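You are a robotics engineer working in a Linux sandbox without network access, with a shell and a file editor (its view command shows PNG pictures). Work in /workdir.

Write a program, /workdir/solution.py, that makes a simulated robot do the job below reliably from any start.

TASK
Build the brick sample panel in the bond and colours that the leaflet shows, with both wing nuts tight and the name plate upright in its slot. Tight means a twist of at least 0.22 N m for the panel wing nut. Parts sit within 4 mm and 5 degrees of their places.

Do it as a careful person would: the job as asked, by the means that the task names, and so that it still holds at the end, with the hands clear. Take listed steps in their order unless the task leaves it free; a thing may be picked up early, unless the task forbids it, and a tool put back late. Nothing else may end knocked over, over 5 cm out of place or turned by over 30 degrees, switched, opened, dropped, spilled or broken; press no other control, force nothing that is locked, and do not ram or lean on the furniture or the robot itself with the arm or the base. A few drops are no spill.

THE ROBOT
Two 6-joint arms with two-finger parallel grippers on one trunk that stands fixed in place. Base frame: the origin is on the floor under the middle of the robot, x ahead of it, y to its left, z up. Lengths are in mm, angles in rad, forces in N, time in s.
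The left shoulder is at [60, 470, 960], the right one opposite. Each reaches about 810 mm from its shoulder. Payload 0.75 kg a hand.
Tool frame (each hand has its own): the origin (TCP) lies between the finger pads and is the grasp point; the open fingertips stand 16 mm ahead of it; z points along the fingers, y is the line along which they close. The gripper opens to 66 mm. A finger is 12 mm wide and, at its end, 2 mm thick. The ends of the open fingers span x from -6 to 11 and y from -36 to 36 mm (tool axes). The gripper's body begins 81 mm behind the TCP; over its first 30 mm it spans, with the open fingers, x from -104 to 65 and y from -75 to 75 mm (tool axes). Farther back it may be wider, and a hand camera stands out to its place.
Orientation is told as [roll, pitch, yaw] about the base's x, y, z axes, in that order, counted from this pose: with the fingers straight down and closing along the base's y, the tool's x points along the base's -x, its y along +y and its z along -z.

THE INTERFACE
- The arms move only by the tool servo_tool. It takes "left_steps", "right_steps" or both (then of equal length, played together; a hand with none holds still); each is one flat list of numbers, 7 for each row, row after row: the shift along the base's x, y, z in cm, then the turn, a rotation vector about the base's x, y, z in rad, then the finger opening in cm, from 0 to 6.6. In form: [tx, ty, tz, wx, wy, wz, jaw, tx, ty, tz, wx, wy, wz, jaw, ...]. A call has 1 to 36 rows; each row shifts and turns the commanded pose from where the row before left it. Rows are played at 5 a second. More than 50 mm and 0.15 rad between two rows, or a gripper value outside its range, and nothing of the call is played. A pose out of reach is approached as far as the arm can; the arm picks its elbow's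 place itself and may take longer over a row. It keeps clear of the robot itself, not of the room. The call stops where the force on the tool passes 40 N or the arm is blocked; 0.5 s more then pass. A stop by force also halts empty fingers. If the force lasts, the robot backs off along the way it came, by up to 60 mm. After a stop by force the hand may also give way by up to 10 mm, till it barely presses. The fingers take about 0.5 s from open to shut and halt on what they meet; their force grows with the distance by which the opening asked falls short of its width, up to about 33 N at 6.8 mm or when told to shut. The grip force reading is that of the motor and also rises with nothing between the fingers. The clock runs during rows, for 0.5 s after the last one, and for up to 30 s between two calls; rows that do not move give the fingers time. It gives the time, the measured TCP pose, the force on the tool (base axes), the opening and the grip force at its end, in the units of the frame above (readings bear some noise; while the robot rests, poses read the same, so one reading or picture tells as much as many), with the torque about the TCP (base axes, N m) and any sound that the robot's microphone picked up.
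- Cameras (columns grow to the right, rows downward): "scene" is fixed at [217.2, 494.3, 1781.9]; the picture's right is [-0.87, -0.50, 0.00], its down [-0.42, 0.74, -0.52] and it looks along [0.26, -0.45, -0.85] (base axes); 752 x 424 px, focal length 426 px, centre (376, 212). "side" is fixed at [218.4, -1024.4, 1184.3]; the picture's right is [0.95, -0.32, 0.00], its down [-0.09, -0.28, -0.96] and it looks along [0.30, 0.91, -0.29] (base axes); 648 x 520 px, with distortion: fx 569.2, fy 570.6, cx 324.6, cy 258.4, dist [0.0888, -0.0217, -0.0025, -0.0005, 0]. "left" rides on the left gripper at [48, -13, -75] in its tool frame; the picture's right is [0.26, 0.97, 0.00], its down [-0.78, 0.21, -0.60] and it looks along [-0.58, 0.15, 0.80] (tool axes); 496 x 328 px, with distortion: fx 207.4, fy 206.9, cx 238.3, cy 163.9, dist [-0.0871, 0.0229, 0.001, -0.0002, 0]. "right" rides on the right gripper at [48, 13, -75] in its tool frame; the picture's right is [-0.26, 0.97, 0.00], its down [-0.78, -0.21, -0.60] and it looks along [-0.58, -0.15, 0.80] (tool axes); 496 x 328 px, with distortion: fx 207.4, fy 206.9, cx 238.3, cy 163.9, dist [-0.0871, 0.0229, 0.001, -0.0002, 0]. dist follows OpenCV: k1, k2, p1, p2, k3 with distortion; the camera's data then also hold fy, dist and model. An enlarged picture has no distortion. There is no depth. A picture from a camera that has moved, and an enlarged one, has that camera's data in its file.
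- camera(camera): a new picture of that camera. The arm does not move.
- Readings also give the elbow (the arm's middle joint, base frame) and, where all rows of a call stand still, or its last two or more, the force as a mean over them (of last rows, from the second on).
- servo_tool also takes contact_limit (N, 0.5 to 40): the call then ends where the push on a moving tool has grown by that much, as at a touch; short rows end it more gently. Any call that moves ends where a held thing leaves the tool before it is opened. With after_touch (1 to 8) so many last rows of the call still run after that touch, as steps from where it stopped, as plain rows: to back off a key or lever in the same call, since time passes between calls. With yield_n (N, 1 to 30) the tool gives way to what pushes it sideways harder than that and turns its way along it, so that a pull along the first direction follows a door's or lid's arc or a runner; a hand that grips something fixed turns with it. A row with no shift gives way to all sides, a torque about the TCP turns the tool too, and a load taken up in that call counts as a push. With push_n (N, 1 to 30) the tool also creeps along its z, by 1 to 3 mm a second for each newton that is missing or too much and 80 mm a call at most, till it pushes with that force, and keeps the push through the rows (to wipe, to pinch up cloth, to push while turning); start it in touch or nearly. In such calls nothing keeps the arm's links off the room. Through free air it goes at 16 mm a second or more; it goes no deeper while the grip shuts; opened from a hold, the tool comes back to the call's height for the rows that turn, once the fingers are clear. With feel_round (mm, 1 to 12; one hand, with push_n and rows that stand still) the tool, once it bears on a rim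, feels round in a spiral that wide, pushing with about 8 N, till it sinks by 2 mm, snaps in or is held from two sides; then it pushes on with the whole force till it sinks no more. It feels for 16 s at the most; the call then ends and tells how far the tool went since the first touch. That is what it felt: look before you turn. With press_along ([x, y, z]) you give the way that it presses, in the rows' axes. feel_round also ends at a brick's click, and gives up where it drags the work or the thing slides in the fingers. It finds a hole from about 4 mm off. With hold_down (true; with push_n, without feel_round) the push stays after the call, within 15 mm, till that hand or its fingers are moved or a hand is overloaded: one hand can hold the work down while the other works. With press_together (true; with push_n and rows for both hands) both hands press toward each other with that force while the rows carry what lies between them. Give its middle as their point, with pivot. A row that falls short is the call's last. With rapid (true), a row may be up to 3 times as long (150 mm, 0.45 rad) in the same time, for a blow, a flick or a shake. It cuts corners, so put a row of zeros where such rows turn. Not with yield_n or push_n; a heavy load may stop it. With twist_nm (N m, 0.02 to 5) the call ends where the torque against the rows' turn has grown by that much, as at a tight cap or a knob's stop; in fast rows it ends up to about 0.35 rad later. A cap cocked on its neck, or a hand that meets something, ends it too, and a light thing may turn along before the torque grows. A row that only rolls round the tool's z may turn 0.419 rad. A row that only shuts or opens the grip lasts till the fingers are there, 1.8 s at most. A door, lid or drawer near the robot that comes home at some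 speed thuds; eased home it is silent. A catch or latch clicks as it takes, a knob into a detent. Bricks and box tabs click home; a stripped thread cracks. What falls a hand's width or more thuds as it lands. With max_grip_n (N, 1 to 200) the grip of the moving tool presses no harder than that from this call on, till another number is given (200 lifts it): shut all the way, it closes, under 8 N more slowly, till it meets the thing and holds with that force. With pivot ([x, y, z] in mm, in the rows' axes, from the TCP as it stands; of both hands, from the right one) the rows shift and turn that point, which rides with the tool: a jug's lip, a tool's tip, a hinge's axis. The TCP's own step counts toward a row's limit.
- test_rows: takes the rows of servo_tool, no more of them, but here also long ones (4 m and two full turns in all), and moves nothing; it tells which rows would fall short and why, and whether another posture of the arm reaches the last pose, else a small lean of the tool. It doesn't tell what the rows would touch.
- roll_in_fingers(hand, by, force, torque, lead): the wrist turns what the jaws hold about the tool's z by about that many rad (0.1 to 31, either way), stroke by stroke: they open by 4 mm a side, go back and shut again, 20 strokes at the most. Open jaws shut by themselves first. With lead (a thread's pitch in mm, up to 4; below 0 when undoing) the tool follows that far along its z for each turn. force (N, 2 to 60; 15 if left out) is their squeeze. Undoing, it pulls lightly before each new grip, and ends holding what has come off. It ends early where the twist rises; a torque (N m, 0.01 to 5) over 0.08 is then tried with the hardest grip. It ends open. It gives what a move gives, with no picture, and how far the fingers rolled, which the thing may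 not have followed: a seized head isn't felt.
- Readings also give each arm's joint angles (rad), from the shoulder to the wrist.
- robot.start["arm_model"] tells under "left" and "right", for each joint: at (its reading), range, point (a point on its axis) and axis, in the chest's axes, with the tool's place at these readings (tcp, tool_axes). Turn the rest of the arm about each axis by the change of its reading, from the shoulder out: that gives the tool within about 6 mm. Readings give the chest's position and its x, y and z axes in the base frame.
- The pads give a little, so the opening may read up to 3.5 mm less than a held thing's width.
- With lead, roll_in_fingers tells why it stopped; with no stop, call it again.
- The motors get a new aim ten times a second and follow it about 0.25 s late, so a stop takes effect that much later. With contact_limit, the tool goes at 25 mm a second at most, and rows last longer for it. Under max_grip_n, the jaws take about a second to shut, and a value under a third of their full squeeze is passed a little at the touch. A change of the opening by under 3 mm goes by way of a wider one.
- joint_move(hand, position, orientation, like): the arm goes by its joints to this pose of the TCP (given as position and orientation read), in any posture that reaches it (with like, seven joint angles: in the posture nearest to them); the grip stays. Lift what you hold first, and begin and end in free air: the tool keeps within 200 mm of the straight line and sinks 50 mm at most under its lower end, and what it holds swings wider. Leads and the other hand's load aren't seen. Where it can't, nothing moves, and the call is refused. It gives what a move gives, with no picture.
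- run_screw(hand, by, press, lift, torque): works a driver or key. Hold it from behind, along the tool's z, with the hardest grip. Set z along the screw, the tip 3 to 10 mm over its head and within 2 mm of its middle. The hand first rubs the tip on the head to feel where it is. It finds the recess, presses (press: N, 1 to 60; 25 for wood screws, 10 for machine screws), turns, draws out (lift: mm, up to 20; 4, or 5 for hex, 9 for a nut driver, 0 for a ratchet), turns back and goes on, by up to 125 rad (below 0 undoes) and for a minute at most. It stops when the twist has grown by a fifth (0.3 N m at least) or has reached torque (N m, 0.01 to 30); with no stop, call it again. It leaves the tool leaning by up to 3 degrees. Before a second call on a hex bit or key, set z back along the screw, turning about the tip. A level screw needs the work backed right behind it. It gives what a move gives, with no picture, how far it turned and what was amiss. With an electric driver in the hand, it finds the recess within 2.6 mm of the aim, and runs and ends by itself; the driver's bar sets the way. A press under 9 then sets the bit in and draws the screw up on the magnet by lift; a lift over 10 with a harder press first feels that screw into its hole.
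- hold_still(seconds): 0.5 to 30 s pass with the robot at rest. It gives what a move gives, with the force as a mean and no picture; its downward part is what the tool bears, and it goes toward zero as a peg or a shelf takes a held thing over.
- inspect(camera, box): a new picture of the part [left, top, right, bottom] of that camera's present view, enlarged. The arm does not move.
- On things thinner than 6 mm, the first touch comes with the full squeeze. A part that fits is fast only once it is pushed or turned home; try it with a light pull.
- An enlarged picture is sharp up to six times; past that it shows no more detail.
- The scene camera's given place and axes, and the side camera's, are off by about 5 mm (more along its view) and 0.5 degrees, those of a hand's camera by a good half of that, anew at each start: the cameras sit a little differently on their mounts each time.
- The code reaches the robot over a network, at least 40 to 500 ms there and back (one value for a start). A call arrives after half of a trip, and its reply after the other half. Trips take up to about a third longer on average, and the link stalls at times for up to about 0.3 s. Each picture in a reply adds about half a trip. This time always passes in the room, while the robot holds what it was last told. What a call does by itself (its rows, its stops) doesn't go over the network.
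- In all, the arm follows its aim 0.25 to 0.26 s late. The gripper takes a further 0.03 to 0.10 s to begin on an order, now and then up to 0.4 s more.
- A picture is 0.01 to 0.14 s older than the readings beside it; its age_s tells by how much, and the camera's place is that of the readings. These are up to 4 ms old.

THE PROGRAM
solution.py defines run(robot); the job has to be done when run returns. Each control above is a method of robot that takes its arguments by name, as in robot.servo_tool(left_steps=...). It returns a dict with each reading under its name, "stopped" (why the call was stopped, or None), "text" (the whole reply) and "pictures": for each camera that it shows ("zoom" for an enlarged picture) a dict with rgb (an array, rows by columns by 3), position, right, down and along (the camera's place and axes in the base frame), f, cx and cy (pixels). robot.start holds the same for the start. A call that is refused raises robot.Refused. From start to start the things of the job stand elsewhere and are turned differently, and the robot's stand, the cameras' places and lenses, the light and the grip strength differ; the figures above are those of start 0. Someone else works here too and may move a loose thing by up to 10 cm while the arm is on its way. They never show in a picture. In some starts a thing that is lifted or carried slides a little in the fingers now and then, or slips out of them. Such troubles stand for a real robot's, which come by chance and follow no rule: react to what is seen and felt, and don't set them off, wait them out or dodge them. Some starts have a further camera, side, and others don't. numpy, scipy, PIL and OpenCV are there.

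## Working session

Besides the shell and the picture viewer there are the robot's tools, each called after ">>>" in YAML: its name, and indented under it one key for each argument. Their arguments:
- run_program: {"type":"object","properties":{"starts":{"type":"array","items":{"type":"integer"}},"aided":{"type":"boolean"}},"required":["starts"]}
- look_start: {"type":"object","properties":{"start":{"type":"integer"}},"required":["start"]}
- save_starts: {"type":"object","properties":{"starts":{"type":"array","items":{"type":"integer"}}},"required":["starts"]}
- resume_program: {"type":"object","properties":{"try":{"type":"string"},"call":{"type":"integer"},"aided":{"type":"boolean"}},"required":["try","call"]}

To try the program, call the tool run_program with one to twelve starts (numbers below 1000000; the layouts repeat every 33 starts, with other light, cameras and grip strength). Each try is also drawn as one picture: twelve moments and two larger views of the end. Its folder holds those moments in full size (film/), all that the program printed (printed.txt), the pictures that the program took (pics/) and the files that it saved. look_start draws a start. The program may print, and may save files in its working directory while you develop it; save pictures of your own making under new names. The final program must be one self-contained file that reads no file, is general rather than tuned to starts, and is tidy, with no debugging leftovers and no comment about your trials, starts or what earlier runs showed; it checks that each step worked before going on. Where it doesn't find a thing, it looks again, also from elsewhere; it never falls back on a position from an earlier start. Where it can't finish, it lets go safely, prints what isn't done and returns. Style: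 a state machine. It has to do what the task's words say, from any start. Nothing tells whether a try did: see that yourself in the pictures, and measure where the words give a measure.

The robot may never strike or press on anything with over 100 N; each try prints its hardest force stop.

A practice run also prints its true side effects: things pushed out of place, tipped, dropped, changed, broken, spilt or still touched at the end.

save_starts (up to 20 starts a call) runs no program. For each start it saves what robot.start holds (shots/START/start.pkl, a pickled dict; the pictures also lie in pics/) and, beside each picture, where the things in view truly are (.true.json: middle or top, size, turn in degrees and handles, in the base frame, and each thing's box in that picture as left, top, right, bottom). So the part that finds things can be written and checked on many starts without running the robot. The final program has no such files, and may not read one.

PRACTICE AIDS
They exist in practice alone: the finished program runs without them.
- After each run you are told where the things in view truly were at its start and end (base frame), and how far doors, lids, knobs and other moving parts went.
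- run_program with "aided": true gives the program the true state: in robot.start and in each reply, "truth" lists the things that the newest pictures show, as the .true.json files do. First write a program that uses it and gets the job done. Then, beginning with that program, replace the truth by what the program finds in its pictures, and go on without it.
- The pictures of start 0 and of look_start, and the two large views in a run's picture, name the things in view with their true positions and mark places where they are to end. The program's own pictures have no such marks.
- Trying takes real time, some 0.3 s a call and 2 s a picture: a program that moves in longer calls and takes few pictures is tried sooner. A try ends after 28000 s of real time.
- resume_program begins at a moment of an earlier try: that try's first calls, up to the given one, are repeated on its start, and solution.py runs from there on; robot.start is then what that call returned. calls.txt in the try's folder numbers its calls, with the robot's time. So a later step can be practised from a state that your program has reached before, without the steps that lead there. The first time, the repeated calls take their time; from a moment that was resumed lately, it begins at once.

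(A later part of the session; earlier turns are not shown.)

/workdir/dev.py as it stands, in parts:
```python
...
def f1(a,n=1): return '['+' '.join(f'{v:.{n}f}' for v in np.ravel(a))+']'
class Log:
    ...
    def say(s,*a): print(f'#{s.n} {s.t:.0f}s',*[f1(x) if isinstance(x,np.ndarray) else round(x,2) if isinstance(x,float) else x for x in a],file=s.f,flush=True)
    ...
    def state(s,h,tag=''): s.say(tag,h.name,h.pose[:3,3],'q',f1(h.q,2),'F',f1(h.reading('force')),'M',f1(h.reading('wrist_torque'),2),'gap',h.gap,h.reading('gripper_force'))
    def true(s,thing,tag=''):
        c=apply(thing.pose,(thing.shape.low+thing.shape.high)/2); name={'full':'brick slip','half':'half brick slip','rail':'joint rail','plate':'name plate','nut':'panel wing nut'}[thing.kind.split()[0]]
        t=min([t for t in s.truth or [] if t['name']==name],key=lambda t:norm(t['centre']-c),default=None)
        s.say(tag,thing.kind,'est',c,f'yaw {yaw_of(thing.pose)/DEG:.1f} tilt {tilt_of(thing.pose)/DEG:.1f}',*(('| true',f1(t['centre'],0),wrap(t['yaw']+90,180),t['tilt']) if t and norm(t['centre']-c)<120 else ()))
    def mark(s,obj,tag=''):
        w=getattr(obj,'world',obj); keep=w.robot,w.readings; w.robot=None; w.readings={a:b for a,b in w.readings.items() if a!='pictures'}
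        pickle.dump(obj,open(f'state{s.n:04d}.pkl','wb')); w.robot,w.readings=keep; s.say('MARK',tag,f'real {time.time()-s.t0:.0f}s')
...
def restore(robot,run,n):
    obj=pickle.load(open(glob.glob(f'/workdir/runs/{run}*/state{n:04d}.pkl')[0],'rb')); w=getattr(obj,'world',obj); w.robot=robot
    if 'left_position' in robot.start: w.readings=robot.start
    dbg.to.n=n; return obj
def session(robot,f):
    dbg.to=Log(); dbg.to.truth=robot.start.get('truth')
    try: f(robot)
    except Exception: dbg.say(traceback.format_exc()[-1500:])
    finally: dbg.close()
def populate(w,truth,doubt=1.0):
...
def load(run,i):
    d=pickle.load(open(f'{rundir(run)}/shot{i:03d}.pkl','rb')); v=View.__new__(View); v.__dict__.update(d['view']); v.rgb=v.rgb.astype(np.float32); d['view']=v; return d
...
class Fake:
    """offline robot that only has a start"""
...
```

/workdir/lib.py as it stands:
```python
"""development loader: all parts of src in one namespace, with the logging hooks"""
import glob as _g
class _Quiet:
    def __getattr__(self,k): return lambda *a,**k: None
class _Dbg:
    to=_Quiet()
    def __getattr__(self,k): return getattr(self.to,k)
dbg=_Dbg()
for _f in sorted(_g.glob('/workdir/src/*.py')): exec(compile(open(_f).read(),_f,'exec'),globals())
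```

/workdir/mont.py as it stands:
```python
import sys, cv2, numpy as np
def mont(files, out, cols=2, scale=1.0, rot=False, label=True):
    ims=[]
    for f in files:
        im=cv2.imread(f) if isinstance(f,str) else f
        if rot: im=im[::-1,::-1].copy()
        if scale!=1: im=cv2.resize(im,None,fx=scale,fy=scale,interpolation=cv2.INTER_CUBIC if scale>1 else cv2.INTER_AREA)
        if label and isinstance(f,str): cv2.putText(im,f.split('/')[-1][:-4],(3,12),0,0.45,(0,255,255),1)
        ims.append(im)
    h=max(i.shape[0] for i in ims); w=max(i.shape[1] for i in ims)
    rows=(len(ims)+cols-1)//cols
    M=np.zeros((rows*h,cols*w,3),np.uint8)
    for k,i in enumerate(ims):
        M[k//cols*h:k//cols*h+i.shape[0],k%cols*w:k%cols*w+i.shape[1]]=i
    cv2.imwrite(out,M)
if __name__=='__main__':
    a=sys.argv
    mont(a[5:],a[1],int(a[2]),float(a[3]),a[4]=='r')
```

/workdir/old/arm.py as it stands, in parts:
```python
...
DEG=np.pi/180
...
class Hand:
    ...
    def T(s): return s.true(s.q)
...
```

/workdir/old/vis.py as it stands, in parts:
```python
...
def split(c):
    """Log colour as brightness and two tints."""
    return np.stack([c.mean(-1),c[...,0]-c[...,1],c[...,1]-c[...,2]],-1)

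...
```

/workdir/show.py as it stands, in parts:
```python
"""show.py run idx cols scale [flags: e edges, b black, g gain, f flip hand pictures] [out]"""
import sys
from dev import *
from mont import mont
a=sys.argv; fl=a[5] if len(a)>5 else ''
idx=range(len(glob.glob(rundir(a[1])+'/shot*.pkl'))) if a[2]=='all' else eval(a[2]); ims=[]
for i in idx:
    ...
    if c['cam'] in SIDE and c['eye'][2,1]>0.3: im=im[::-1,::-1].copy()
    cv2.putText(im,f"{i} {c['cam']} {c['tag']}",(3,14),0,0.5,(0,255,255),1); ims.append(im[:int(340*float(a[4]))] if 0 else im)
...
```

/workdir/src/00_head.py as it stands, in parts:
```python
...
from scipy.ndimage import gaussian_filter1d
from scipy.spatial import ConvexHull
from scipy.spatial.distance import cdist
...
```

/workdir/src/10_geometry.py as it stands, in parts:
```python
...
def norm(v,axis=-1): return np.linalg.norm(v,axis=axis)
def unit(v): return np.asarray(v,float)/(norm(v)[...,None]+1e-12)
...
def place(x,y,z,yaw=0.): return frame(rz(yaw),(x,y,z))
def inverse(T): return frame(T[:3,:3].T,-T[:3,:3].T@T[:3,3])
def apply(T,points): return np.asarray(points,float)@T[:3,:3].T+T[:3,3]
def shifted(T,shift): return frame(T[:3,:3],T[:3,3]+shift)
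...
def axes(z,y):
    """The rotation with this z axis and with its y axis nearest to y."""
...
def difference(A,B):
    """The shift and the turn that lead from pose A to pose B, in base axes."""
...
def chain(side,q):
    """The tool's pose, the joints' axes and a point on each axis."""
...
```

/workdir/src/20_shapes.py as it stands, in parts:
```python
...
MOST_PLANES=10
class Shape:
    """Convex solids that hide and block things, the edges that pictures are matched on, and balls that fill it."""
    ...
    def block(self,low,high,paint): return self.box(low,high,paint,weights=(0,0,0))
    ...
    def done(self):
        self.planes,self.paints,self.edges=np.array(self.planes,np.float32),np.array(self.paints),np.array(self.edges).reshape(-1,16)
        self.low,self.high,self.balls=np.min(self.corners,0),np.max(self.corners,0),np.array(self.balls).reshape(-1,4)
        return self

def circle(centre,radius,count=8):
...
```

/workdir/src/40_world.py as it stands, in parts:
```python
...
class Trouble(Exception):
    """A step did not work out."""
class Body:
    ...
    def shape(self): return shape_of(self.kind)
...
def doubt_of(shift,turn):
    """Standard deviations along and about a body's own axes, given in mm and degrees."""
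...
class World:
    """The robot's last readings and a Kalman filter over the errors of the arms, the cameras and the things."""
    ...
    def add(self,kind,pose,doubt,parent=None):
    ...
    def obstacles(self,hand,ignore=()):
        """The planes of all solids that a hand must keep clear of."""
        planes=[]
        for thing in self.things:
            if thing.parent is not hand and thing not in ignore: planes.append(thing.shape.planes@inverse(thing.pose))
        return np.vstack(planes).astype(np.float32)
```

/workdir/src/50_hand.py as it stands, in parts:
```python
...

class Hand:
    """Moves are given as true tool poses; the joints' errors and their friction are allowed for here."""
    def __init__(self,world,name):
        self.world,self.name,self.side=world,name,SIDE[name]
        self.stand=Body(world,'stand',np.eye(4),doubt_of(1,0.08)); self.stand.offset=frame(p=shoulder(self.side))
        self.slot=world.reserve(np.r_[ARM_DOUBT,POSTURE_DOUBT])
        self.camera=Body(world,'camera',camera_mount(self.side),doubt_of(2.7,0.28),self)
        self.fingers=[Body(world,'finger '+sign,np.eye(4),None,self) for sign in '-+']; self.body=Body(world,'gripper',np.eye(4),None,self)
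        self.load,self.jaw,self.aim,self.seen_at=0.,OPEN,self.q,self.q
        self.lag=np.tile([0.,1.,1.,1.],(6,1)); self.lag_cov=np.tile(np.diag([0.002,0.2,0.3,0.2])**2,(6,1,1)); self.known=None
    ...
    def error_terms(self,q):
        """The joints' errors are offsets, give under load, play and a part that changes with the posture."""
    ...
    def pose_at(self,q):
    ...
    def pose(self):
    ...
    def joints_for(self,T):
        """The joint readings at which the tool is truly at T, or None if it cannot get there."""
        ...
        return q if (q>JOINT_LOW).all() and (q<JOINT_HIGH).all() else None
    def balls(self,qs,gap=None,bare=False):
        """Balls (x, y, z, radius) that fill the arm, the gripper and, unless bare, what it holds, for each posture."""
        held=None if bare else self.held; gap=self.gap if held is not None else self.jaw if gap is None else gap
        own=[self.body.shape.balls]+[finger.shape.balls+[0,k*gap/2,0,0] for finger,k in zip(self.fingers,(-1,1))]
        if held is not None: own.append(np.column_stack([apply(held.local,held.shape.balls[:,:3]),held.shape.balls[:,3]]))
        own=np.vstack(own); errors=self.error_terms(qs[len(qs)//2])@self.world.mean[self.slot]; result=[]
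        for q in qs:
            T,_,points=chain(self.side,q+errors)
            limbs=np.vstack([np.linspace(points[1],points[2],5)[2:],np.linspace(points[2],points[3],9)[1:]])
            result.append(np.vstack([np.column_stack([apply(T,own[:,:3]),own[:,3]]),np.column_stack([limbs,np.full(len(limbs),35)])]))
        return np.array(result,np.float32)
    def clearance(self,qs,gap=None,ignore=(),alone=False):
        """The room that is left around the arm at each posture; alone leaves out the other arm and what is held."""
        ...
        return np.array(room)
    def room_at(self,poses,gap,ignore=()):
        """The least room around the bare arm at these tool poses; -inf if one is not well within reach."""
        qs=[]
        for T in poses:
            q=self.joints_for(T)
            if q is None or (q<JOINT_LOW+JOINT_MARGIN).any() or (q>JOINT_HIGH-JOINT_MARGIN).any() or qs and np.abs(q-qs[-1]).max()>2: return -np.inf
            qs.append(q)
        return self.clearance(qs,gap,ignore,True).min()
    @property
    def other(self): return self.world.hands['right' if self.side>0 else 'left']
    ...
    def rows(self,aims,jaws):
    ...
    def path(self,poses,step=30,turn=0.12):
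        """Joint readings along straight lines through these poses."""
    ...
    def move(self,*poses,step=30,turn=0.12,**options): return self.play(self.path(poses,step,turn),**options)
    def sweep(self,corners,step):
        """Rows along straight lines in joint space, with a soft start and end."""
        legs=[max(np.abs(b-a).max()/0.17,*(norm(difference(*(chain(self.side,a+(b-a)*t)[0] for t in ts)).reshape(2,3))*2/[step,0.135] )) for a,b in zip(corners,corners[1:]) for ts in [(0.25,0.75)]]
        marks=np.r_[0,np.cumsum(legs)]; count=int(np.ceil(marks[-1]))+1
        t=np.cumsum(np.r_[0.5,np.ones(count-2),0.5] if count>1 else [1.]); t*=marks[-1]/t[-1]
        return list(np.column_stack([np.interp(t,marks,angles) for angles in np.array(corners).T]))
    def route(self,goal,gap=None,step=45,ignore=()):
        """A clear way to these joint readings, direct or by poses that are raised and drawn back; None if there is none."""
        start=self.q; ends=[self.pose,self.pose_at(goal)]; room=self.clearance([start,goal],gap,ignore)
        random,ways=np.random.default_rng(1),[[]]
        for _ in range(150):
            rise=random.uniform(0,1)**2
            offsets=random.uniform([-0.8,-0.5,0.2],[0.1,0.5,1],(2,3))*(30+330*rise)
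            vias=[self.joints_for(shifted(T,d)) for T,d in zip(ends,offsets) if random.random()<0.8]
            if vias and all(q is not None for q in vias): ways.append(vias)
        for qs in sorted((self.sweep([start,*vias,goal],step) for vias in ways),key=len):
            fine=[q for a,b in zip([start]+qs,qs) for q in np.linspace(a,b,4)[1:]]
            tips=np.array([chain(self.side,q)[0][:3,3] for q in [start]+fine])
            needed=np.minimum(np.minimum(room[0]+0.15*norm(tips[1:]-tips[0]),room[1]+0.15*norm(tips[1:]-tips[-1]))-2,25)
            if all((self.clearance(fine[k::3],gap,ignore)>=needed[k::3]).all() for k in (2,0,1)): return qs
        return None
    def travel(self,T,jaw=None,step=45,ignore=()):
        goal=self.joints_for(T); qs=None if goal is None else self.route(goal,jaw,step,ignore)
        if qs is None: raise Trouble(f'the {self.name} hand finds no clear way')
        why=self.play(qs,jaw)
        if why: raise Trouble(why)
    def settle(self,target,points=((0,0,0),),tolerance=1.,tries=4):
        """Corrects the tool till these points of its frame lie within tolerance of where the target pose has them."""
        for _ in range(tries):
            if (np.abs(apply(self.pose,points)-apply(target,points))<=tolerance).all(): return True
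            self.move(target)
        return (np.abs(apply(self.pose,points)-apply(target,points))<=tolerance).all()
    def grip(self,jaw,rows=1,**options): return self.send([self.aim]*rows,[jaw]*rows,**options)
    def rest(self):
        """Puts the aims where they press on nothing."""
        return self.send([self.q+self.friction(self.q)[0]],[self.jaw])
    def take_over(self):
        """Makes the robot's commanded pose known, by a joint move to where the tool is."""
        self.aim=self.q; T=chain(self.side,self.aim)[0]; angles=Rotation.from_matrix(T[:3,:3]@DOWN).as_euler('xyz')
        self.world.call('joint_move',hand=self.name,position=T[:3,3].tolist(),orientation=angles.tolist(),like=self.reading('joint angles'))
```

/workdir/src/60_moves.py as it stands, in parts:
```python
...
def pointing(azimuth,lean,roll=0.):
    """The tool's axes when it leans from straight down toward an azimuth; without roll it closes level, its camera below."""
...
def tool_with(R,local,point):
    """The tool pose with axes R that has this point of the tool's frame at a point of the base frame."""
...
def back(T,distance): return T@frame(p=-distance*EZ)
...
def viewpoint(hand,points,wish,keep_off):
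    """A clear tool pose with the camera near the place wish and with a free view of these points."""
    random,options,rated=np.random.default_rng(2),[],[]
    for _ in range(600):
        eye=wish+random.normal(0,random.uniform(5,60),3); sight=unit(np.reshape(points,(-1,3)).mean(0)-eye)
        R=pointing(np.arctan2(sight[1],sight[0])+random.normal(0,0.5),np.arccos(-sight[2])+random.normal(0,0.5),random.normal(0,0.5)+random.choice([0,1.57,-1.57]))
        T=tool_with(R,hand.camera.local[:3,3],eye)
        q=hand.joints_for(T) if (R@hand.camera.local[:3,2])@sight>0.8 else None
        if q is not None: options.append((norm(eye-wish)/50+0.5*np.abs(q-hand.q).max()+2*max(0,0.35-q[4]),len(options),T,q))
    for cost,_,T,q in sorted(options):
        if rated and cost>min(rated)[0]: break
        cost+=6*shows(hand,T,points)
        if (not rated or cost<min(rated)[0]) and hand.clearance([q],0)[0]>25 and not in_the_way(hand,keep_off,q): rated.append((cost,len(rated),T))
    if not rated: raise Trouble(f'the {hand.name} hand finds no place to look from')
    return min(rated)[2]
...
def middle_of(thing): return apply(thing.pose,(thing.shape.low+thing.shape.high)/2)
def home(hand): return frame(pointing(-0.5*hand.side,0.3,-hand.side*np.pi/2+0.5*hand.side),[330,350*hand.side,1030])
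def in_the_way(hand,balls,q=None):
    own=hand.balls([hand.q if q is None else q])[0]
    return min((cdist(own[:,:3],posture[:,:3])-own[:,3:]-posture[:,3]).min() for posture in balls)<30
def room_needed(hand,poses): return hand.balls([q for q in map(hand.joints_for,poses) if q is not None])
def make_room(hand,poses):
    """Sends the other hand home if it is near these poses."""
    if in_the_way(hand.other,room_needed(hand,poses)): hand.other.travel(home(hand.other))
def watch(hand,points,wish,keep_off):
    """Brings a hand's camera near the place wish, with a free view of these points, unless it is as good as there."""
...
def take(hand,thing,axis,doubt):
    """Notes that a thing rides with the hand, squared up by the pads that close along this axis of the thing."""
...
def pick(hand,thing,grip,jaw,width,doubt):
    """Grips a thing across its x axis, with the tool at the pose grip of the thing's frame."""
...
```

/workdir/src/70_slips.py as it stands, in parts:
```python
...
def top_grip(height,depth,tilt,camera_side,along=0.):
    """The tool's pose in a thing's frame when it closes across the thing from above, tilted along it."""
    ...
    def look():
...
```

```bash
cd /workdir; cat > src/72_rails.py <<'E'
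# Threading a rail. The left hand lifts it from the table, the right one takes it over from the front, with
# a level tool, sets one hole after the other on its rod and lets it down.
RAIL_HEIGHT,RAIL_JAW=WEB+2*LIP,40.
HOLES=np.array([[0,ROD_Y,LIP],[0,-ROD_Y,LIP]])
def rail_grips(hand,along):
    for tilt,camera_side in itertools.product(np.array([30,40,45,20,10])*DEG,(1,-1)):
        yield top_grip(RAIL_HEIGHT,RAIL_HEIGHT-1-5.4*np.sin(tilt),-hand.side*tilt,-hand.side*camera_side,along*hand.side)
def front_grip(azimuth,roll):
    return tool_with(pointing(azimuth,np.pi/2,roll),FINGERTIP,np.array([RAIL_WIDTH/2+2,2,RAIL_HEIGHT/2]))
def over_rods(base,offsets):
    """A rail's pose when its left and right holes lie at these offsets from the rods' tips."""
    left,right=np.array([[0,ROD_Y,ROD_TOP],[0,-ROD_Y,ROD_TOP]])+offsets; y=unit(left-right)
    return base.pose@tool_with(axes(EZ-y*y[2],y),HOLES[0],left)
def hole_offsets(base,rail): return apply(inverse(base.pose)@rail.pose,HOLES)-[[0,ROD_Y,ROD_TOP],[0,-ROD_Y,ROD_TOP]]
def hand_over(giver,rail,grip):
    """The other hand takes a held rail in this grip."""
    world,taker=giver.world,giver.other; spot=place(480,-20,960)
    giver.travel(spot@inverse(rail.local)); taker.travel(back(rail.pose@grip,70),RAIL_JAW)
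    world.look(giver.name); world.look(taker.name); world.look('scene',middle_of(rail),RAIL_LENGTH); dbg.true(rail,'shown'); dbg.say('local',rail.local)
    taker.move(back(rail.pose@grip,40)); world.look(taker.name); taker.settle(back(rail.pose@grip,40),tolerance=1.2); dbg.mark(world,'before taking')
    taker.move(rail.pose@grip,step=15); taker.settle(rail.pose@grip,tolerance=1.5,tries=2); dbg.say('miss',difference(rail.pose@grip,taker.pose)); world.look(giver.name)
    taker.grip(0); dbg.state(taker,'shut')
    if abs(taker.gap+1-RAIL_HEIGHT)>3: raise Trouble('the rail is not between the fingers')
    take(taker,rail,2,doubt_of((1.5,1.5,0.3),(1,2,1.5))); giver.load=0.
    giver.grip(RAIL_JAW+6); giver.move(back(giver.pose,60),step=20); world.look(giver.name); world.look(taker.name); dbg.true(rail,'taken'); dbg.state(taker)
E
cat > t3.py <<'E'
from dev import *
for n in (0,1,2,5,16):
    r=Fake(n); w=World(r); populate(w,r.truth); print('base',w.base.pose[:3,3]); L,R=w.hands['left'],w.hands['right']
    for rail in [t for t in w.things if t.kind=='rail']:
        ok=next(((a,g) for a in (35,50,70,90,120,150) for g in rail_grips(L,a) if L.room_at([rail.pose@g,back(rail.pose@g,75)],RAIL_JAW,[rail])>-2),None)
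        print(rail.pose[:2,3],ok and (ok[0],ok[1][:3,2],ok[1][2,0]))
    for az,roll in itertools.product((0,10,20),(1,-1)):
        g=front_grip(az*DEG,roll*np.pi/2)
        print(az,roll,[f1(q,2) if q is not None else None for q in [R.joints_for(T@g) for T in (place(480,-20,960),w.base.pose@place(0,0,290),w.base.pose@place(0,0,95))]],g[1,0].round(1)) if n in(0,2) else 0
E
time python3 t3.py
```

```text
base [670. -60. 740.]
[402. -55.] (35, array([ 0.  , -0.5 , -0.87]), np.float64(0.49999999999999994))
[460. -60.] (35, array([ 0.  , -0.5 , -0.87]), np.float64(0.49999999999999994))
[508. -60.] (35, array([ 0.  , -0.64, -0.77]), np.float64(0.6427876096865393))
[568. -29.] (120, array([ 0.  , -0.5 , -0.87]), np.float64(-0.49999999999999994))
0 1 ['[1.12 0.76 1.40 -1.84 1.20 -2.49]', '[0.78 0.97 0.74 -1.71 0.79 -2.94]', None] 1.0
0 -1 ['[1.12 0.78 1.36 -1.83 1.20 0.63]', '[0.79 1.00 0.68 -1.68 0.80 0.16]', None] -1.0
10 1 ['[1.07 0.68 1.58 -2.04 1.07 -2.34]', '[0.73 0.85 0.98 -1.96 0.61 -2.68]', None] 1.0
10 -1 ['[1.08 0.69 1.55 -2.02 1.07 0.79]', '[0.74 0.87 0.94 -1.93 0.61 0.43]', None] -1.0
20 1 ['[1.01 0.61 1.71 -2.29 0.96 -2.16]', '[0.67 0.79 1.10 -2.32 0.44 -2.34]', '[0.67 1.17 1.04 -2.64 0.71 -1.97]'] 0.9
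20 -1 ['[1.03 0.62 1.68 -2.27 0.96 0.97]', '[0.68 0.80 1.08 -2.29 0.45 0.77]', '[0.68 1.18 1.02 -2.61 0.70 1.15]'] -0.9
base [670. -60. 740.]
[386. -41.] (35, array([ 0.  , -0.5 , -0.87]), np.float64(0.49999999999999994))
[448. -20.] (35, array([ 0.  , -0.5 , -0.87]), np.float64(0.49999999999999994))
[513. -68.] (70, array([ 0.  , -0.64, -0.77]), np.float64(0.6427876096865393))
[583. -47.] None
base [620. -10. 740.]
[338.  28.] (35, array([ 0.  , -0.5 , -0.87]), np.float64(0.49999999999999994))
[419.  -7.] (35, array([ 0.  , -0.5 , -0.87]), np.float64(0.49999999999999994))
[464. -10.] (35, array([ 0.  , -0.5 , -0.87]), np.float64(0.49999999999999994))
[536.  22.] (35, array([ 0.  , -0.5 , -0.87]), np.float64(0.49999999999999994))
0 1 ['[1.12 0.76 1.40 -1.84 1.20 -2.49]', None, None] 1.0
0 -1 ['[1.12 0.78 1.36 -1.83 1.20 0.63]', '[0.91 1.04 0.61 -1.63 0.92 0.10]', None] -1.0
10 1 ['[1.07 0.68 1.58 -2.04 1.07 -2.34]', '[0.86 0.85 0.97 -1.87 0.72 -2.75]', None] 1.0
10 -1 ['[1.08 0.69 1.55 -2.02 1.07 0.79]', '[0.87 0.88 0.93 -1.84 0.73 0.36]', None] -1.0
20 1 ['[1.01 0.61 1.71 -2.29 0.96 -2.16]', '[0.80 0.77 1.13 -2.16 0.55 -2.48]', '[0.80 1.16 1.07 -2.47 0.78 -2.08]'] 0.9
20 -1 ['[1.03 0.62 1.68 -2.27 0.96 0.97]', '[0.81 0.78 1.10 -2.13 0.55 0.63]', '[0.81 1.17 1.04 -2.45 0.77 1.03]'] -0.9
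base [620. -10. 740.]
[350.   1.] (35, array([ 0.  , -0.5 , -0.87]), np.float64(0.49999999999999994))
[412.  14.] (35, array([ 0.  , -0.5 , -0.87]), np.float64(0.49999999999999994))
[466. -32.] (35, array([ 0.  , -0.5 , -0.87]), np.float64(0.49999999999999994))
[528. -23.] (35, array([ 0.  , -0.64, -0.77]), np.float64(0.6427876096865393))
base [620. -60. 740.]
[356. -71.] (35, array([ 0.  , -0.5 , -0.87]), np.float64(0.49999999999999994))
[409. -46.] (35, array([ 0.  , -0.5 , -0.87]), np.float64(0.49999999999999994))
[466. -88.] (35, array([ 0.  , -0.5 , -0.87]), np.float64(0.49999999999999994))
[528. -31.] (35, array([ 0.  , -0.64, -0.77]), np.float64(0.6427876096865393))
real	0m1.865s
user	0m1.527s
sys	0m0.288s
```

```bash
cd /workdir; cat > solution.py <<'E'
import sys; sys.path.insert(0,'/workdir')
from dev import *
def run(robot): session(robot,test)
def test(robot):
    w=restore(robot,'025',51); L,R=w.hands['left'],w.hands['right']
    R.move(shifted(R.pose,[-30,0,60]))
    rail=min([t for t in w.things if t.kind=='rail'],key=lambda t:t.pose[0,3])
    grip=next(g for g in rail_grips(L,40) if L.room_at([rail.pose@g,back(rail.pose@g,75)],RAIL_JAW,[rail])>-2)
    pick(L,rail,grip,RAIL_JAW,RAIL_WIDTH,doubt_of((0.3,1.5,1),(1.5,1,0.5)))
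    L.move(shifted(L.pose,75*EZ),step=20); dbg.state(L); w.look('left'); dbg.true(rail,'lifted')
    hand_over(L,rail,front_grip(20*DEG,-np.pi/2)); dbg.mark(w,'taken')
    tips=apply(w.base.pose,[[0,ROD_Y,ROD_TOP],[0,-ROD_Y,ROD_TOP]])
    at=lambda o:over_rods(w.base,np.array(o,float))@inverse(rail.local)
    watch(L,tips,tips[0]+[-150,70,70],room_needed(R,[R.pose]+[shifted(at([[0,0,10],[0,0,24]]),d) for d in ([0,0,0],[-60,0,0],[-120,0,-20])]))
    R.travel(at([[0,0,25],[0,0,39]]))
    for k in range(2):
        w.look('left',tips[0],130); w.look('right',tips[0],160); w.look('left',tips[1],160); w.look('scene',tips[1],150); dbg.true(rail); dbg.say('holes',hole_offsets(w.base,rail))
        R.settle(at([[0,0,6],[0,0,20]]),apply(rail.local,HOLES),0.8,3); dbg.say('holes',hole_offsets(w.base,rail)); dbg.state(R)
    dbg.mark(w,'hover')
E
```

```text
(no output)
```

>>> resume_program:
  try: "025_start0"
  call: 51
  aided: true

```text
start 0: the program ran to its end; ended at 89 s after 14 calls; force stops 0; side effects: panel rail is still touched; picture: runs/027_start0/film.png
truly, at the start (base frame, mm): brick slip middle [410.0, 321.0, 768.0], turned -96.0 degrees; brick slip middle [454.0, -444.0, 768.0], turned -91.0 degrees; joint rail middle [402.0, -55.0, 746.0], turned -94.0 degrees; half brick slip middle [565.0, 264.0, 768.0], turned -80.0 degrees; brick slip middle [391.0, -412.0, 768.0], turned -91.0 degrees; half brick slip middle [745.0, 181.0, 768.0], turned -124.0 degrees; joint rail middle [460.0, -60.0, 746.0], turned -90.0 degrees; brick slip middle [509.0, 304.0, 768.0], turned -94.0 degrees; brick slip middle [508.0, -458.0, 768.0], turned -85.0 degrees; joint rail middle [508.0, -60.0, 746.0], turned -90.0 degrees; half brick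 slip middle [566.0, -327.0, 768.0], turned -87.0 degrees; brick slip middle [461.0, 323.0, 768.0], turned -93.0 degrees; half brick slip middle [626.0, -386.0, 768.0], turned -85.0 degrees; joint rail middle [568.0, -29.0, 746.0], turned -91.0 degrees; name plate middle [690.0, 275.0, 768.0], turned -90.0 degrees; panel wing nut middle [590.0, -514.0, 751.0], turned -119.0 degrees
truly, at the end (base frame, mm): brick slip middle [410.0, 321.0, 768.0], turned -96.0 degrees; brick slip middle [454.0, -444.0, 768.0], turned -91.0 degrees; joint rail middle [483.0, -19.0, 972.0], turned -90.0 degrees; half brick slip middle [565.0, 264.0, 768.0], turned -80.0 degrees; brick slip middle [391.0, -412.0, 768.0], turned -91.0 degrees; half brick slip middle [745.0, 181.0, 768.0], turned -124.0 degrees; joint rail middle [460.0, -60.0, 746.0], turned -90.0 degrees; brick slip middle [671.0, 43.0, 782.0], turned -90.0 degrees; brick slip middle [670.0, -163.0, 782.0], turned -90.0 degrees; joint rail middle [508.0, -60.0, 746.0], turned -90.0 degrees; half brick slip middle [566.0, -327.0, 768.0], turned -87.0 degrees; brick slip middle [461.0, 323.0, 768.0], turned -93.0 degrees; half brick slip middle [626.0, -386.0, 768.0], turned -85.0 degrees; joint rail middle [568.0, -29.0, 746.0], turned -91.0 degrees; name plate middle [690.0, 275.0, 768.0], turned -90.0 degrees; panel wing nut middle [590.0, -514.0, 751.0], turned -119.0 degrees
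```

```bash
cd /workdir; ./lg "TEXT" 1 190
```

```text
/workdir/runs/027_start0
#54 76s look 0 left q0.58 n185 x0.8 hand[0.2 0.1 -0.4][-0.0 0.0 0.2]
#54 76s seen rail est [402.0 -55.1 746.5] yaw -4.0 tilt 0.0 | true [402 -55 746] -4.0 0
#56 78s look 1 left q0.61 n153 x1.6 hand[1.1 0.2 0.2][-0.0 -0.2 -0.0]
#60 82s above left [408.6 13.1 784.0] q [0.81 0.80 1.38 0.57 0.69 1.95] F [3.3 -3.5 -3.1] M [0.00 -0.09 -0.01] gap 40.2 0.0
#61 84s miss [-0.1 0.5 1.1]
#62 85s shut left [405.2 -3.8 755.4] q [0.83 0.89 1.31 0.59 0.66 1.96] F [-3.2 4.0 2.2] M [0.14 -0.07 -0.02] gap 26.9 33.0
#63 86s  left [406.7 -5.8 834.2] q [0.83 0.74 1.30 0.49 0.79 2.08] F [-0.1 0.0 -6.5] M [0.01 -0.10 0.06] gap 26.9 33.2
#64 86s look 2 left q0.62 n131 x1.2 hand[-0.4 0.2 -0.6][0.1 0.1 -0.0] rail[-0.7 0.2 -0.9][-0.4 -0.3 -0.1] m0.82
#64 86s lifted rail est [402.3 -56.9 824.8] yaw -4.0 tilt 0.9 | true [402 -57 825] -4.0 1
#65 89s Traceback (most recent call last):
  File "/workdir/dev.py", line 40, in session
    try: f(robot)
         ~^^^^^^^
  File "solution.py", line 11, in test
    hand_over(L,rail,front_grip(20*DEG,-np.pi/2)); dbg.mark(w,'taken')
    ~~~~~~~~~^^^^^^^^^^^^^^^^^^^^^^^^^^^^^^^^^^^^
  File "/workdir/src/72_rails.py", line 18, in hand_over
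    giver.travel(spot@inverse(rail.local)); taker.travel(back(rail.pose@grip,70),RAIL_JAW)
                                            ~~~~~~~~~~~~^^^^^^^^^^^^^^^^^^^^^^^^^^^^^^^^^^
  File "/workdir/src/50_hand.py", line 169, in travel
    if qs is None: raise Trouble(f'the {self.name} hand finds no clear way')
                   ^^^^^^^^^^^^^^^^^^^^^^^^^^^^^^^^^^^^^^^^^^^^^^^^^^^^^^^^^
lib.Trouble: the right hand finds no clear way
```

```bash
cd /workdir; python3 - <<'E'
s=open('dev.py').read()
s=s.replace("    except Exception: dbg.say(traceback.format_exc()[-1500:])","    except Exception: dbg.say(traceback.format_exc()[-900:]); dbg.mark(dbg.to.w,'crash')")
s+='''
def offline(quiet=False):
    """no robot: the joints go where they are told, and what is believed is true"""
    class Off(Log):
        def __init__(s): s.n=0; s.t=0; s.truth=None; s.rec=[]; s.w=None; s.looks=0
        def say(s,*a):
            if not quiet: print(f'{s.t:.0f}s',*[f1(x) if isinstance(x,np.ndarray) else round(x,2) if isinstance(x,float) else x for x in a])
        def mark(s,*a): pass
        def snap(s,*a,**k): pass
        def true(s,*a): pass
        def state(s,*a): pass
        def close(s): pass
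    dbg.to=Off()
    def send(h,aims,jaws,**o):
        r=h.world.readings=dict(h.world.readings); dbg.to.t+=0.7+0.2*len(h.rows(aims,jaws)); r['time']+=1; h.aim,h.jaw=aims[-1],jaws[-1]; gap=h.jaw; dbg.to.w=h.world
        for t in h.world.things:
            if t.kind.split()[0] in MASS:
                T=inverse(t.pose)@h.pose; line=apply(T,FINGERTIP-4*EZ+np.arange(-35,35,0.25)[:,None]*EY)
                inside=((line>t.shape.low)&(line<t.shape.high)).all(1)
                if inside[130:150].any(): gap=max(gap,min(inside.sum()/4,16.2 if t.kind=='nut' else 99))
        r[h.name+'_finger_gap']=gap
    def play(h,qs,jaw=None,touch=False,**o):
        aims=list(qs); h.aim=h.q; h.world.readings=dict(h.world.readings); h.world.readings[h.name+'_joint angles']=np.insert(qs[-1],2,0)
        return send(h,aims,np.broadcast_to(h.jaw if jaw is None else jaw,len(qs)))
    def learn(w,*a,**k):
        dbg.to.looks+=1
        for t in w.things: t.match=0.7
        return 0.7
    Hand.send,Hand.play,Hand.take_over,World.learn,World.picture=send,play,lambda h:None,learn,lambda *a,**k:None
def fake_world(n):
    r=Fake(n); w=World(r); populate(w,r.truth); return w,w.hands['left'],w.hands['right']
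'''
open('dev.py','w').write(s)
E
cat > t3.py <<'E'
from dev import *
offline()
w=restore(Fake(0),'025',51); w=pickle.load(open('runs/025_start0/state0051.pkl','rb')); L,R=w.hands['left'],w.hands['right']
R.move(shifted(R.pose,[-30,0,60]))
rail=min([t for t in w.things if t.kind=='rail'],key=lambda t:t.pose[0,3])
grip=next(g for g in rail_grips(L,40) if L.room_at([rail.pose@g,back(rail.pose@g,75)],RAIL_JAW,[rail])>-2)
pick(L,rail,grip,RAIL_JAW,RAIL_WIDTH,doubt_of((0.3,1.5,1),(1.5,1,0.5)))
L.move(shifted(L.pose,75*EZ),step=20)
L.travel(place(480,-20,960)@inverse(rail.local))
g=front_grip(20*DEG,-np.pi/2)
for d in (0,40,70):
    q=R.joints_for(back(rail.pose@g,d)); print(q,None if q is None else R.clearance([q,R.q],40),R.q)
qs=R.sweep([R.q,q],45); print(R.clearance(qs,40))
E
time python3 t3.py
```

```text
8s miss [-0.0 -0.0 0.0]
[ 1.03  0.64  1.67 -2.29  0.97  0.92] [ 8.98 23.84] [0.43 0.73 1.07 0.19 0.85 1.77]
[ 1.08  0.56  1.82 -2.27  1.05  0.95] [11.5  23.84] [0.43 0.73 1.07 0.19 0.85 1.77]
[ 1.14  0.52  1.91 -2.24  1.1   0.97] [33.43 23.84] [0.43 0.73 1.07 0.19 0.85 1.77]
[ 19.05   9.15   9.03   8.96   2.8   -6.6  -10.52 -19.07 -25.32 -26.11 -25.42 -25.24 -25.01 -18.68 -15.62 -13.95  -9.09 -18.01 -19.37 -12.77 -19.39 -13.14 -11.6   -9.29  -2.05   6.4   23.88  33.41]
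real	0m2.793s
user	0m2.680s
sys	0m0.186s
```

```bash
cd /workdir; python3 - <<'E'
s=open('src/50_hand.py').read()
old=s[s.index("        for _ in range(150):"):s.index("        for qs in sorted((self.sweep")]
new='''        for _ in range(250):
            rise,homeward=random.uniform(0,1)**2,random.uniform(0,1,2)*random.choice([0,0,1])
            offsets=random.uniform([-0.8,-0.5,0.2],[0.1,0.5,1],(2,3))*(30+330*rise)
            vias=[self.joints_for(shifted(T,d+share*(home(self)-T)[:3,3])) for T,d,share in zip(ends,offsets,homeward) if random.random()<0.8]
            if vias and all(q is not None for q in vias): ways.append(vias)
'''
s=s.replace(old,new); open('src/50_hand.py','w').write(s)
E
cat >> t3.py <<'E'
t=time.time(); qs=R.route(q,40); print(time.time()-t,qs and len(qs))
R.travel(back(rail.pose@g,70),40); R.move(rail.pose@g); take(R,rail,2,doubt_of(1,1)); L.load=0; L.grip(46); L.move(back(L.pose,60))
tips=apply(w.base.pose,[[0,ROD_Y,ROD_TOP],[0,-ROD_Y,ROD_TOP]])
at=lambda o:over_rods(w.base,np.array(o,float))@inverse(rail.local)
watch(L,tips,tips[0]+[-150,70,70],room_needed(R,[R.pose]+[shifted(at([[0,0,10],[0,0,24]]),d) for d in ([0,0,0],[-60,0,0],[-120,0,-20])])); print(L.camera.pose[:3,3]-tips[0],dbg.t)
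R.travel(at([[0,0,25],[0,0,39]])); print(dbg.t)
E
time python3 t3.py | tail -3
```

```text
[ 1.14  0.52  1.91 -2.24  1.1   0.97] [33.43 23.84] [0.43 0.73 1.07 0.19 0.85 1.77]
[ 19.05   9.15   9.03   8.96   2.8   -6.6  -10.52 -19.07 -25.32 -26.11 -25.42 -25.24 -25.01 -18.68 -15.62 -13.95  -9.09 -18.01 -19.37 -12.77 -19.39 -13.14 -11.6   -9.29  -2.05   6.4   23.88  33.41]
15.436702728271484 NoneTraceback (most recent call last):
  File "/workdir/t3.py", line 15, in <module>
    R.travel(back(rail.pose@g,70),40); R.move(rail.pose@g); take(R,rail,2,doubt_of(1,1)); L.load=0; L.grip(46); L.move(back(L.pose,60))
    ~~~~~~~~^^^^^^^^^^^^^^^^^^^^^^^^^
  File "/workdir/src/50_hand.py", line 169, in travel
    if qs is None: raise Trouble(f'the {self.name} hand finds no clear way')
                   ^^^^^^^^^^^^^^^^^^^^^^^^^^^^^^^^^^^^^^^^^^^^^^^^^^^^^^^^^
lib.Trouble: the right hand finds no clear way

real	0m33.362s
user	0m32.650s
sys	0m0.316s
```

```bash
cd /workdir; python3 - <<'E'
s=open('src/50_hand.py').read()
old=s[s.index("    def balls(self"):s.index("    def room_at(")]
new='''    def filling(self,gap=None,bare=False):
        """A function from the joint readings to balls (x, y, z, radius) that fill the arm and, unless bare, what it holds."""
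        held=None if bare else self.held; gap=self.gap if held is not None else self.jaw if gap is None else gap
        own=[self.body.shape.balls]+[finger.shape.balls+[0,k*gap/2,0,0] for finger,k in zip(self.fingers,(-1,1))]
        if held is not None: own.append(np.column_stack([apply(held.local,held.shape.balls[:,:3]),held.shape.balls[:,3]]))
        own=np.vstack(own); radii=np.r_[own[:,3],np.full(len(LIMBS),35)]; errors=self.error_terms(self.q)@self.world.mean[self.slot]
        def balls(q):
            T,_,points=chain(self.side,q+errors)
            return np.column_stack([np.vstack([apply(T,own[:,:3]),LIMBS@points[1:4]]),radii]).astype(np.float32)
        return balls
    def clearance(self,gap=None,ignore=(),alone=False):
        """A function from the joint readings to the room around the arm; alone leaves out the other arm and what is held."""
        planes,balls=self.world.obstacles(self,ignore),self.filling(gap,alone); other=self.other.filling()(self.other.q)
        normals,offsets=planes[:,:,:3].transpose(1,0,2).reshape(-1,3),planes[:,:,3].T.reshape(-1,1)
        def room(q):
            own=balls(q); outside=(normals@own[:,:3].T+offsets).reshape(MOST_PLANES,-1,len(own)).max(0)
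            return min((outside-own[:,3]).min(),np.inf if alone else room_between(own,other))
        return room
'''
s=s.replace(old,new)
s=s.replace("        return self.clearance(qs,gap,ignore,True).min()","        return min(map(self.clearance(gap,ignore,True),qs))")
s=s.replace("\nclass Hand:","LIMBS=np.vstack([np.linspace([1,0,0],[0,1,0],5)[2:],np.linspace([0,1,0],[0,0,1],9)[1:]])\ndef room_between(balls,others): return (cdist(balls[:,:3],others[:,:3])-balls[:,3:]-others[:,3]).min()\n\nclass Hand:")
old=s[s.index("    def sweep("):s.index("    def travel(")]
new='''    def sweep(self,corners,step):
        """Rows along straight lines in joint space, with a soft start and end."""
        marks=[0.]
        for a,b in zip(corners,corners[1:]):
            shift,turn=2*norm(difference(chain(self.side,0.75*a+0.25*b)[0],chain(self.side,0.25*a+0.75*b)[0]).reshape(2,3))
            marks.append(marks[-1]+max(np.abs(b-a).max()/0.17,shift/step,turn/0.135,1e-3))
        t=np.cumsum(np.r_[0.5,np.ones(int(marks[-1])),0.5]); t*=marks[-1]/t[-1]
        return list(np.column_stack([np.interp(t,marks,angles) for angles in np.array(corners).T]))
    def waypoints(self,start,goal):
        """Postures along the direct way, with the tool raised, drawn back or moved toward its home."""
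        random=np.random.default_rng(1)
        while True:
            T=self.pose_at(start+(goal-start)*np.clip(random.uniform(-0.6,1.6),0,1)); size=25+330*random.random()**2
            shift=random.uniform([-0.9,-0.6,-0.2],[0.3,0.6,1])*size+random.choice([0,0,random.random()])*(home(self)-T)[:3,3]
            yield self.joints_for(shifted(T,shift) if random.random()<0.85 else back(T,size))
    def route(self,goal,gap=None,ignore=()):
        """The corners of a short clear way to these joint readings, or None. Near its ends it may be as tight as they are."""
        room=self.clearance(gap,ignore); ends=[(chain(self.side,q)[0][:3,3],room(q)) for q in (self.q,goal)]
        def spare(q): return room(q)-min(22,*(tight-2+0.15*norm(chain(self.side,q)[0][:3,3]-tip) for tip,tight in ends))
        def clear(a,b):
            t,length=0.,np.abs(b-a)@LEVERS
            while t<length:
                left=spare(a+(b-a)*t/length); t+=max(left,0)+12
                if left<0: return False
            return True
        if clear(self.q,goal): return [self.q,goal]
        nodes=np.array([self.q,goal]+[q for q in itertools.islice(self.waypoints(self.q,goal),220) if q is not None and spare(q)>0])
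        costs,checked=cdist(nodes*TURN_COSTS,nodes*TURN_COSTS)+60,set()
        for _ in range(500):
            before,way=dijkstra(costs,indices=1,return_predecessors=True)[1],[0]
            if before[0]<0: break
            while way[-1]!=1: way.append(before[way[-1]])
            for leg in zip(way,way[1:]):
                if leg not in checked and not clear(*nodes[list(leg)]):
                    costs[leg]=costs[leg[::-1]]=0; break
                checked.add(leg)
            else: return list(nodes[way])
        return None
'''
s=s.replace(old,new)
s=s.replace("qs=None if goal is None else self.route(goal,jaw,step,ignore)\n        if qs is None","corners=None if goal is None else self.route(goal,jaw,ignore)\n        if corners is None").replace("why=self.play(qs,jaw)\n        if why: raise","why=self.play(self.sweep(corners,step),jaw)\n        if why: raise")
s=s.replace("LIMBS=np","LEVERS,TURN_COSTS=np.array([700,700,500,250,280,200]),np.array([600,600,450,270,270,250])\nLIMBS=np")
open('src/50_hand.py','w').write(s)
s=open('src/00_head.py').read().replace("from scipy.spatial import ConvexHull","from scipy.sparse.csgraph import dijkstra\nfrom scipy.spatial import ConvexHull"); open('src/00_head.py','w').write(s)
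s=open('src/60_moves.py').read()
s=s.replace("hand.clearance([q],0)[0]>25","room(q)>25").replace("random,options,rated=np.random.default_rng(2),[],[]","random,options,rated,room=np.random.default_rng(2),[],[],hand.clearance(0)")
old=s[s.index("def in_the_way("):s.index("def make_room(")]
new='''def in_the_way(hand,postures,q=None):
    own=hand.filling()(hand.q if q is None else q)
    return any(room_between(own,balls)<30 for balls in postures)
def room_needed(hand,poses): return [hand.filling()(q) for q in map(hand.joints_for,poses) if q is not None]
'''
s=s.replace(old,new); open('src/60_moves.py','w').write(s)
s=open('src/40_world.py').read().replace("planes.append(thing.shape.planes@inverse(thing.pose))","planes.append(thing.shape.bounds@inverse(thing.pose))"); open('src/40_world.py','w').write(s)
s=open('src/20_shapes.py').read().replace("np.array(self.balls).reshape(-1,4)\n","np.array(self.balls).reshape(-1,4)\n        self.bounds=np.array(Shape().block(self.low,self.high,'unknown').planes) if len(self.balls) else self.planes\n"); open('src/20_shapes.py','w').write(s)
E
python3 - <<'E'
import re
s=open('/workdir/t3.py').read()
s=s[:s.index("for d in (0,40,70)")]+"q=R.joints_for(back(rail.pose@g,70))\n"+s[s.index("t=time.time(); qs=R.route"):]
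open('/workdir/t3.py','w').write(s.replace("qs and len(qs)","qs and np.array(qs),len(R.sweep(qs,45))"))
E
time python3 t3.py | tail -9
```

```text
8s miss [-0.0 -0.0 0.0]
5.311286211013794 [[ 0.43  0.73  1.07  0.19  0.85  1.77]
 [ 0.4   0.62  0.97  0.18  1.06  1.79]
 [ 0.76  0.31  1.13 -0.36  1.45  1.55]
 [ 1.22  0.37  1.76 -1.27  1.29  1.19]
 [ 1.14  0.52  1.91 -2.24  1.1   0.97]] 30
[-151.02   63.49   91.55] 26.599999999999998
28.7
real	0m15.772s
user	0m15.479s
sys	0m0.264s
```

>>> resume_program:
  try: "025_start0"
  call: 51
  aided: true

```text
start 0: the program ran to its end; ended at 127 s after 43 calls; force stops 0; side effects: panel rail is still touched; picture: runs/028_start0/film.png
truly, at the start (base frame, mm): brick slip middle [410.0, 321.0, 768.0], turned -96.0 degrees; brick slip middle [454.0, -444.0, 768.0], turned -91.0 degrees; joint rail middle [402.0, -55.0, 746.0], turned -94.0 degrees; half brick slip middle [565.0, 264.0, 768.0], turned -80.0 degrees; brick slip middle [391.0, -412.0, 768.0], turned -91.0 degrees; half brick slip middle [745.0, 181.0, 768.0], turned -124.0 degrees; joint rail middle [460.0, -60.0, 746.0], turned -90.0 degrees; brick slip middle [509.0, 304.0, 768.0], turned -94.0 degrees; brick slip middle [508.0, -458.0, 768.0], turned -85.0 degrees; joint rail middle [508.0, -60.0, 746.0], turned -90.0 degrees; half brick slip middle [566.0, -327.0, 768.0], turned -87.0 degrees; brick slip middle [461.0, 323.0, 768.0], turned -93.0 degrees; half brick slip middle [626.0, -386.0, 768.0], turned -85.0 degrees; joint rail middle [568.0, -29.0, 746.0], turned -91.0 degrees; name plate middle [690.0, 275.0, 768.0], turned -90.0 degrees; panel wing nut middle [590.0, -514.0, 751.0], turned -119.0 degrees
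truly, at the end (base frame, mm): brick slip middle [410.0, 321.0, 768.0], turned -96.0 degrees; brick slip middle [454.0, -444.0, 768.0], turned -91.0 degrees; joint rail middle [670.0, -58.0, 1036.0], turned -90.0 degrees; half brick slip middle [565.0, 264.0, 768.0], turned -80.0 degrees; brick slip middle [391.0, -412.0, 768.0], turned -91.0 degrees; half brick slip middle [745.0, 181.0, 768.0], turned -124.0 degrees; joint rail middle [460.0, -60.0, 746.0], turned -90.0 degrees; brick slip middle [671.0, 43.0, 782.0], turned -90.0 degrees; brick slip middle [670.0, -163.0, 782.0], turned -90.0 degrees; joint rail middle [508.0, -60.0, 746.0], turned -90.0 degrees; half brick slip middle [566.0, -327.0, 768.0], turned -87.0 degrees; brick slip middle [461.0, 323.0, 768.0], turned -93.0 degrees; half brick slip middle [626.0, -386.0, 768.0], turned -85.0 degrees; joint rail middle [568.0, -29.0, 746.0], turned -91.0 degrees; name plate middle [690.0, 275.0, 768.0], turned -90.0 degrees; panel wing nut middle [590.0, -514.0, 751.0], turned -119.0 degrees
```

```bash
cd /workdir; ./lg "TEXT" 1 190 | tail -n +10
```

```text
#62 83s lifted rail est [403.8 -55.9 824.3] yaw -4.1 tilt 0.5 | true [404 -57 825] -4.0 1
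#65 99s look 3 left q0.65 n244 x1.3 hand[-0.1 -0.3 0.5][-0.1 -0.0 -0.1] rail[-0.2 -0.4 0.8][-0.1 0.0 -0.1] m0.64
#66 99s look 4 right q0.56 n232 x1.9 hand[-0.6 -0.3 -0.6][0.1 0.1 0.1] rail[0.3 0.2 1.0][-0.1 -0.5 -0.0] m0.50
#67 99s look 5 scene q0.59 n605 x1.3 rail[0.1 -0.2 -0.0][0.1 -0.0 -0.0] m0.56
#67 99s shown rail est [481.6 -17.1 976.1] yaw 0.1 tilt 1.4 | true [482 -17 976] 0.0 1
#67 99s local [0.0 -0.9 0.5 36.1 -1.0 0.0 0.0 -0.1 -0.0 -0.5 -0.9 38.7 0.0 0.0 0.0 1.0]
#69 102s look 6 right q0.58 n218 x1.5 hand[-0.1 -0.2 -0.2][0.0 0.1 -0.0] rail[0.1 0.1 -0.6][0.1 0.1 0.0] m0.53
#71 104s MARK before taking real 67s
#72 106s miss [0.3 -1.0 -1.0 -0.0 0.0 -0.0]
#73 106s look 7 left q0.61 n224 x1.8 hand[-0.1 0.1 -0.4][-0.0 0.1 -0.0] rail[-0.2 0.0 -0.5][0.0 0.1 -0.0] m0.66
#74 107s shut right [480.9 -16.7 977.1] q [1.02 0.63 1.65 -2.29 0.97 0.89] F [-3.0 -3.7 2.1] M [0.06 0.10 0.07] gap 12.5 32.6
#77 110s look 8 left q0.64 n293 x1.0 hand[0.5 0.1 0.3][-0.0 -0.1 0.1] rail[-0.4 -0.0 0.3][0.3 -0.0 0.0] m0.59
#78 110s look 9 right q0.60 n177 x1.8 hand[0.3 -0.7 0.7][0.1 -0.1 -0.2] rail[-0.0 -0.3 0.9][-0.2 -0.0 -0.0] m0.55
#78 110s taken rail est [482.0 -16.7 974.7] yaw 0.3 tilt 1.7 | true [482 -17 974] 0.0 1
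#78 110s  right [481.5 -16.8 974.5] q [1.02 0.64 1.65 -2.29 0.97 0.88] F [-1.2 -3.0 0.1] M [0.02 -0.03 -0.03] gap 12.5 32.6
#78 110s MARK taken real 80s
#81 119s look 10 left q0.50 n102 x1.6 hand[0.5 0.4 1.3][-0.2 -0.2 0.2] rail[0.2 -1.1 -1.6][-0.0 0.1 -0.0] m0.57
#82 119s look 11 right q0.59 n7 x0.2 hand[0.0 -0.1 0.1][0.0 0.0 -0.0] rail[0.0 -0.0 0.0][-0.0 -0.0 -0.0] m0.59
#83 119s look 12 left q0.43 n14 x0.8 hand[-0.1 0.1 0.1][-0.0 0.0 -0.0] rail[0.1 -0.1 -0.4][0.1 0.0 -0.0] m0.41
#84 119s look 13 scene q0.46 n130 x2.7 rail[-1.0 1.1 0.1][0.1 0.2 0.4] m0.46
#84 119s  rail est [672.6 -64.1 1055.6] yaw -0.6 tilt 1.5 | true [672 -63 1055] -1.0 2
#84 119s holes [4.4 -4.2 26.9 0.6 -4.1 38.2]
#87 123s holes [-2.4 2.1 7.0 -0.6 2.4 22.5]
#87 123s  right [668.2 -57.1 1037.6] q [0.69 0.81 1.05 -2.25 0.46 0.63] F [0.8 1.4 -4.9] M [0.06 -0.02 -0.07] gap 12.5 33.5
#88 123s look 14 left q0.51 n128 x1.3 hand[-0.1 0.2 -0.1][0.0 0.0 0.0] rail[0.5 -0.8 0.7][0.0 -0.2 -0.1] m0.59
#89 123s look 15 right q0.58 n8 x0.2 hand[0.0 -0.0 0.0][0.0 0.0 -0.0] rail[0.0 -0.0 -0.0][-0.0 -0.0 -0.0] m0.58
#90 123s look 16 left q0.00 n4 x0.0 hand[0.0 0.0 0.0][0.0 0.0 0.0] rail[0.0 0.0 0.0][0.0 0.0 0.0]
#91 123s look 17 scene q0.51 n169 x1.6 rail[0.0 -0.3 0.5][-0.1 -0.2 -0.1] m0.49
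#91 123s  rail est [669.2 -59.0 1039.3] yaw -0.1 tilt 2.3 | true [669 -59 1039] 0.0 2
#91 123s holes [-0.9 0.8 8.2 -1.0 1.1 24.3]
#94 127s holes [-1.0 1.7 7.7 -0.1 1.9 20.4]
#94 127s  right [669.2 -57.4 1036.9] q [0.69 0.82 1.04 -2.24 0.45 0.63] F [3.3 1.7 -5.3] M [0.00 0.08 0.04] gap 12.5 33.2
#94 127s MARK hover real 120s
```

```bash
cd /workdir; python3 show.py - "[3,4,7,9,14,15,16,17]" 4 0.9 eg
```

```text
(no output)
```

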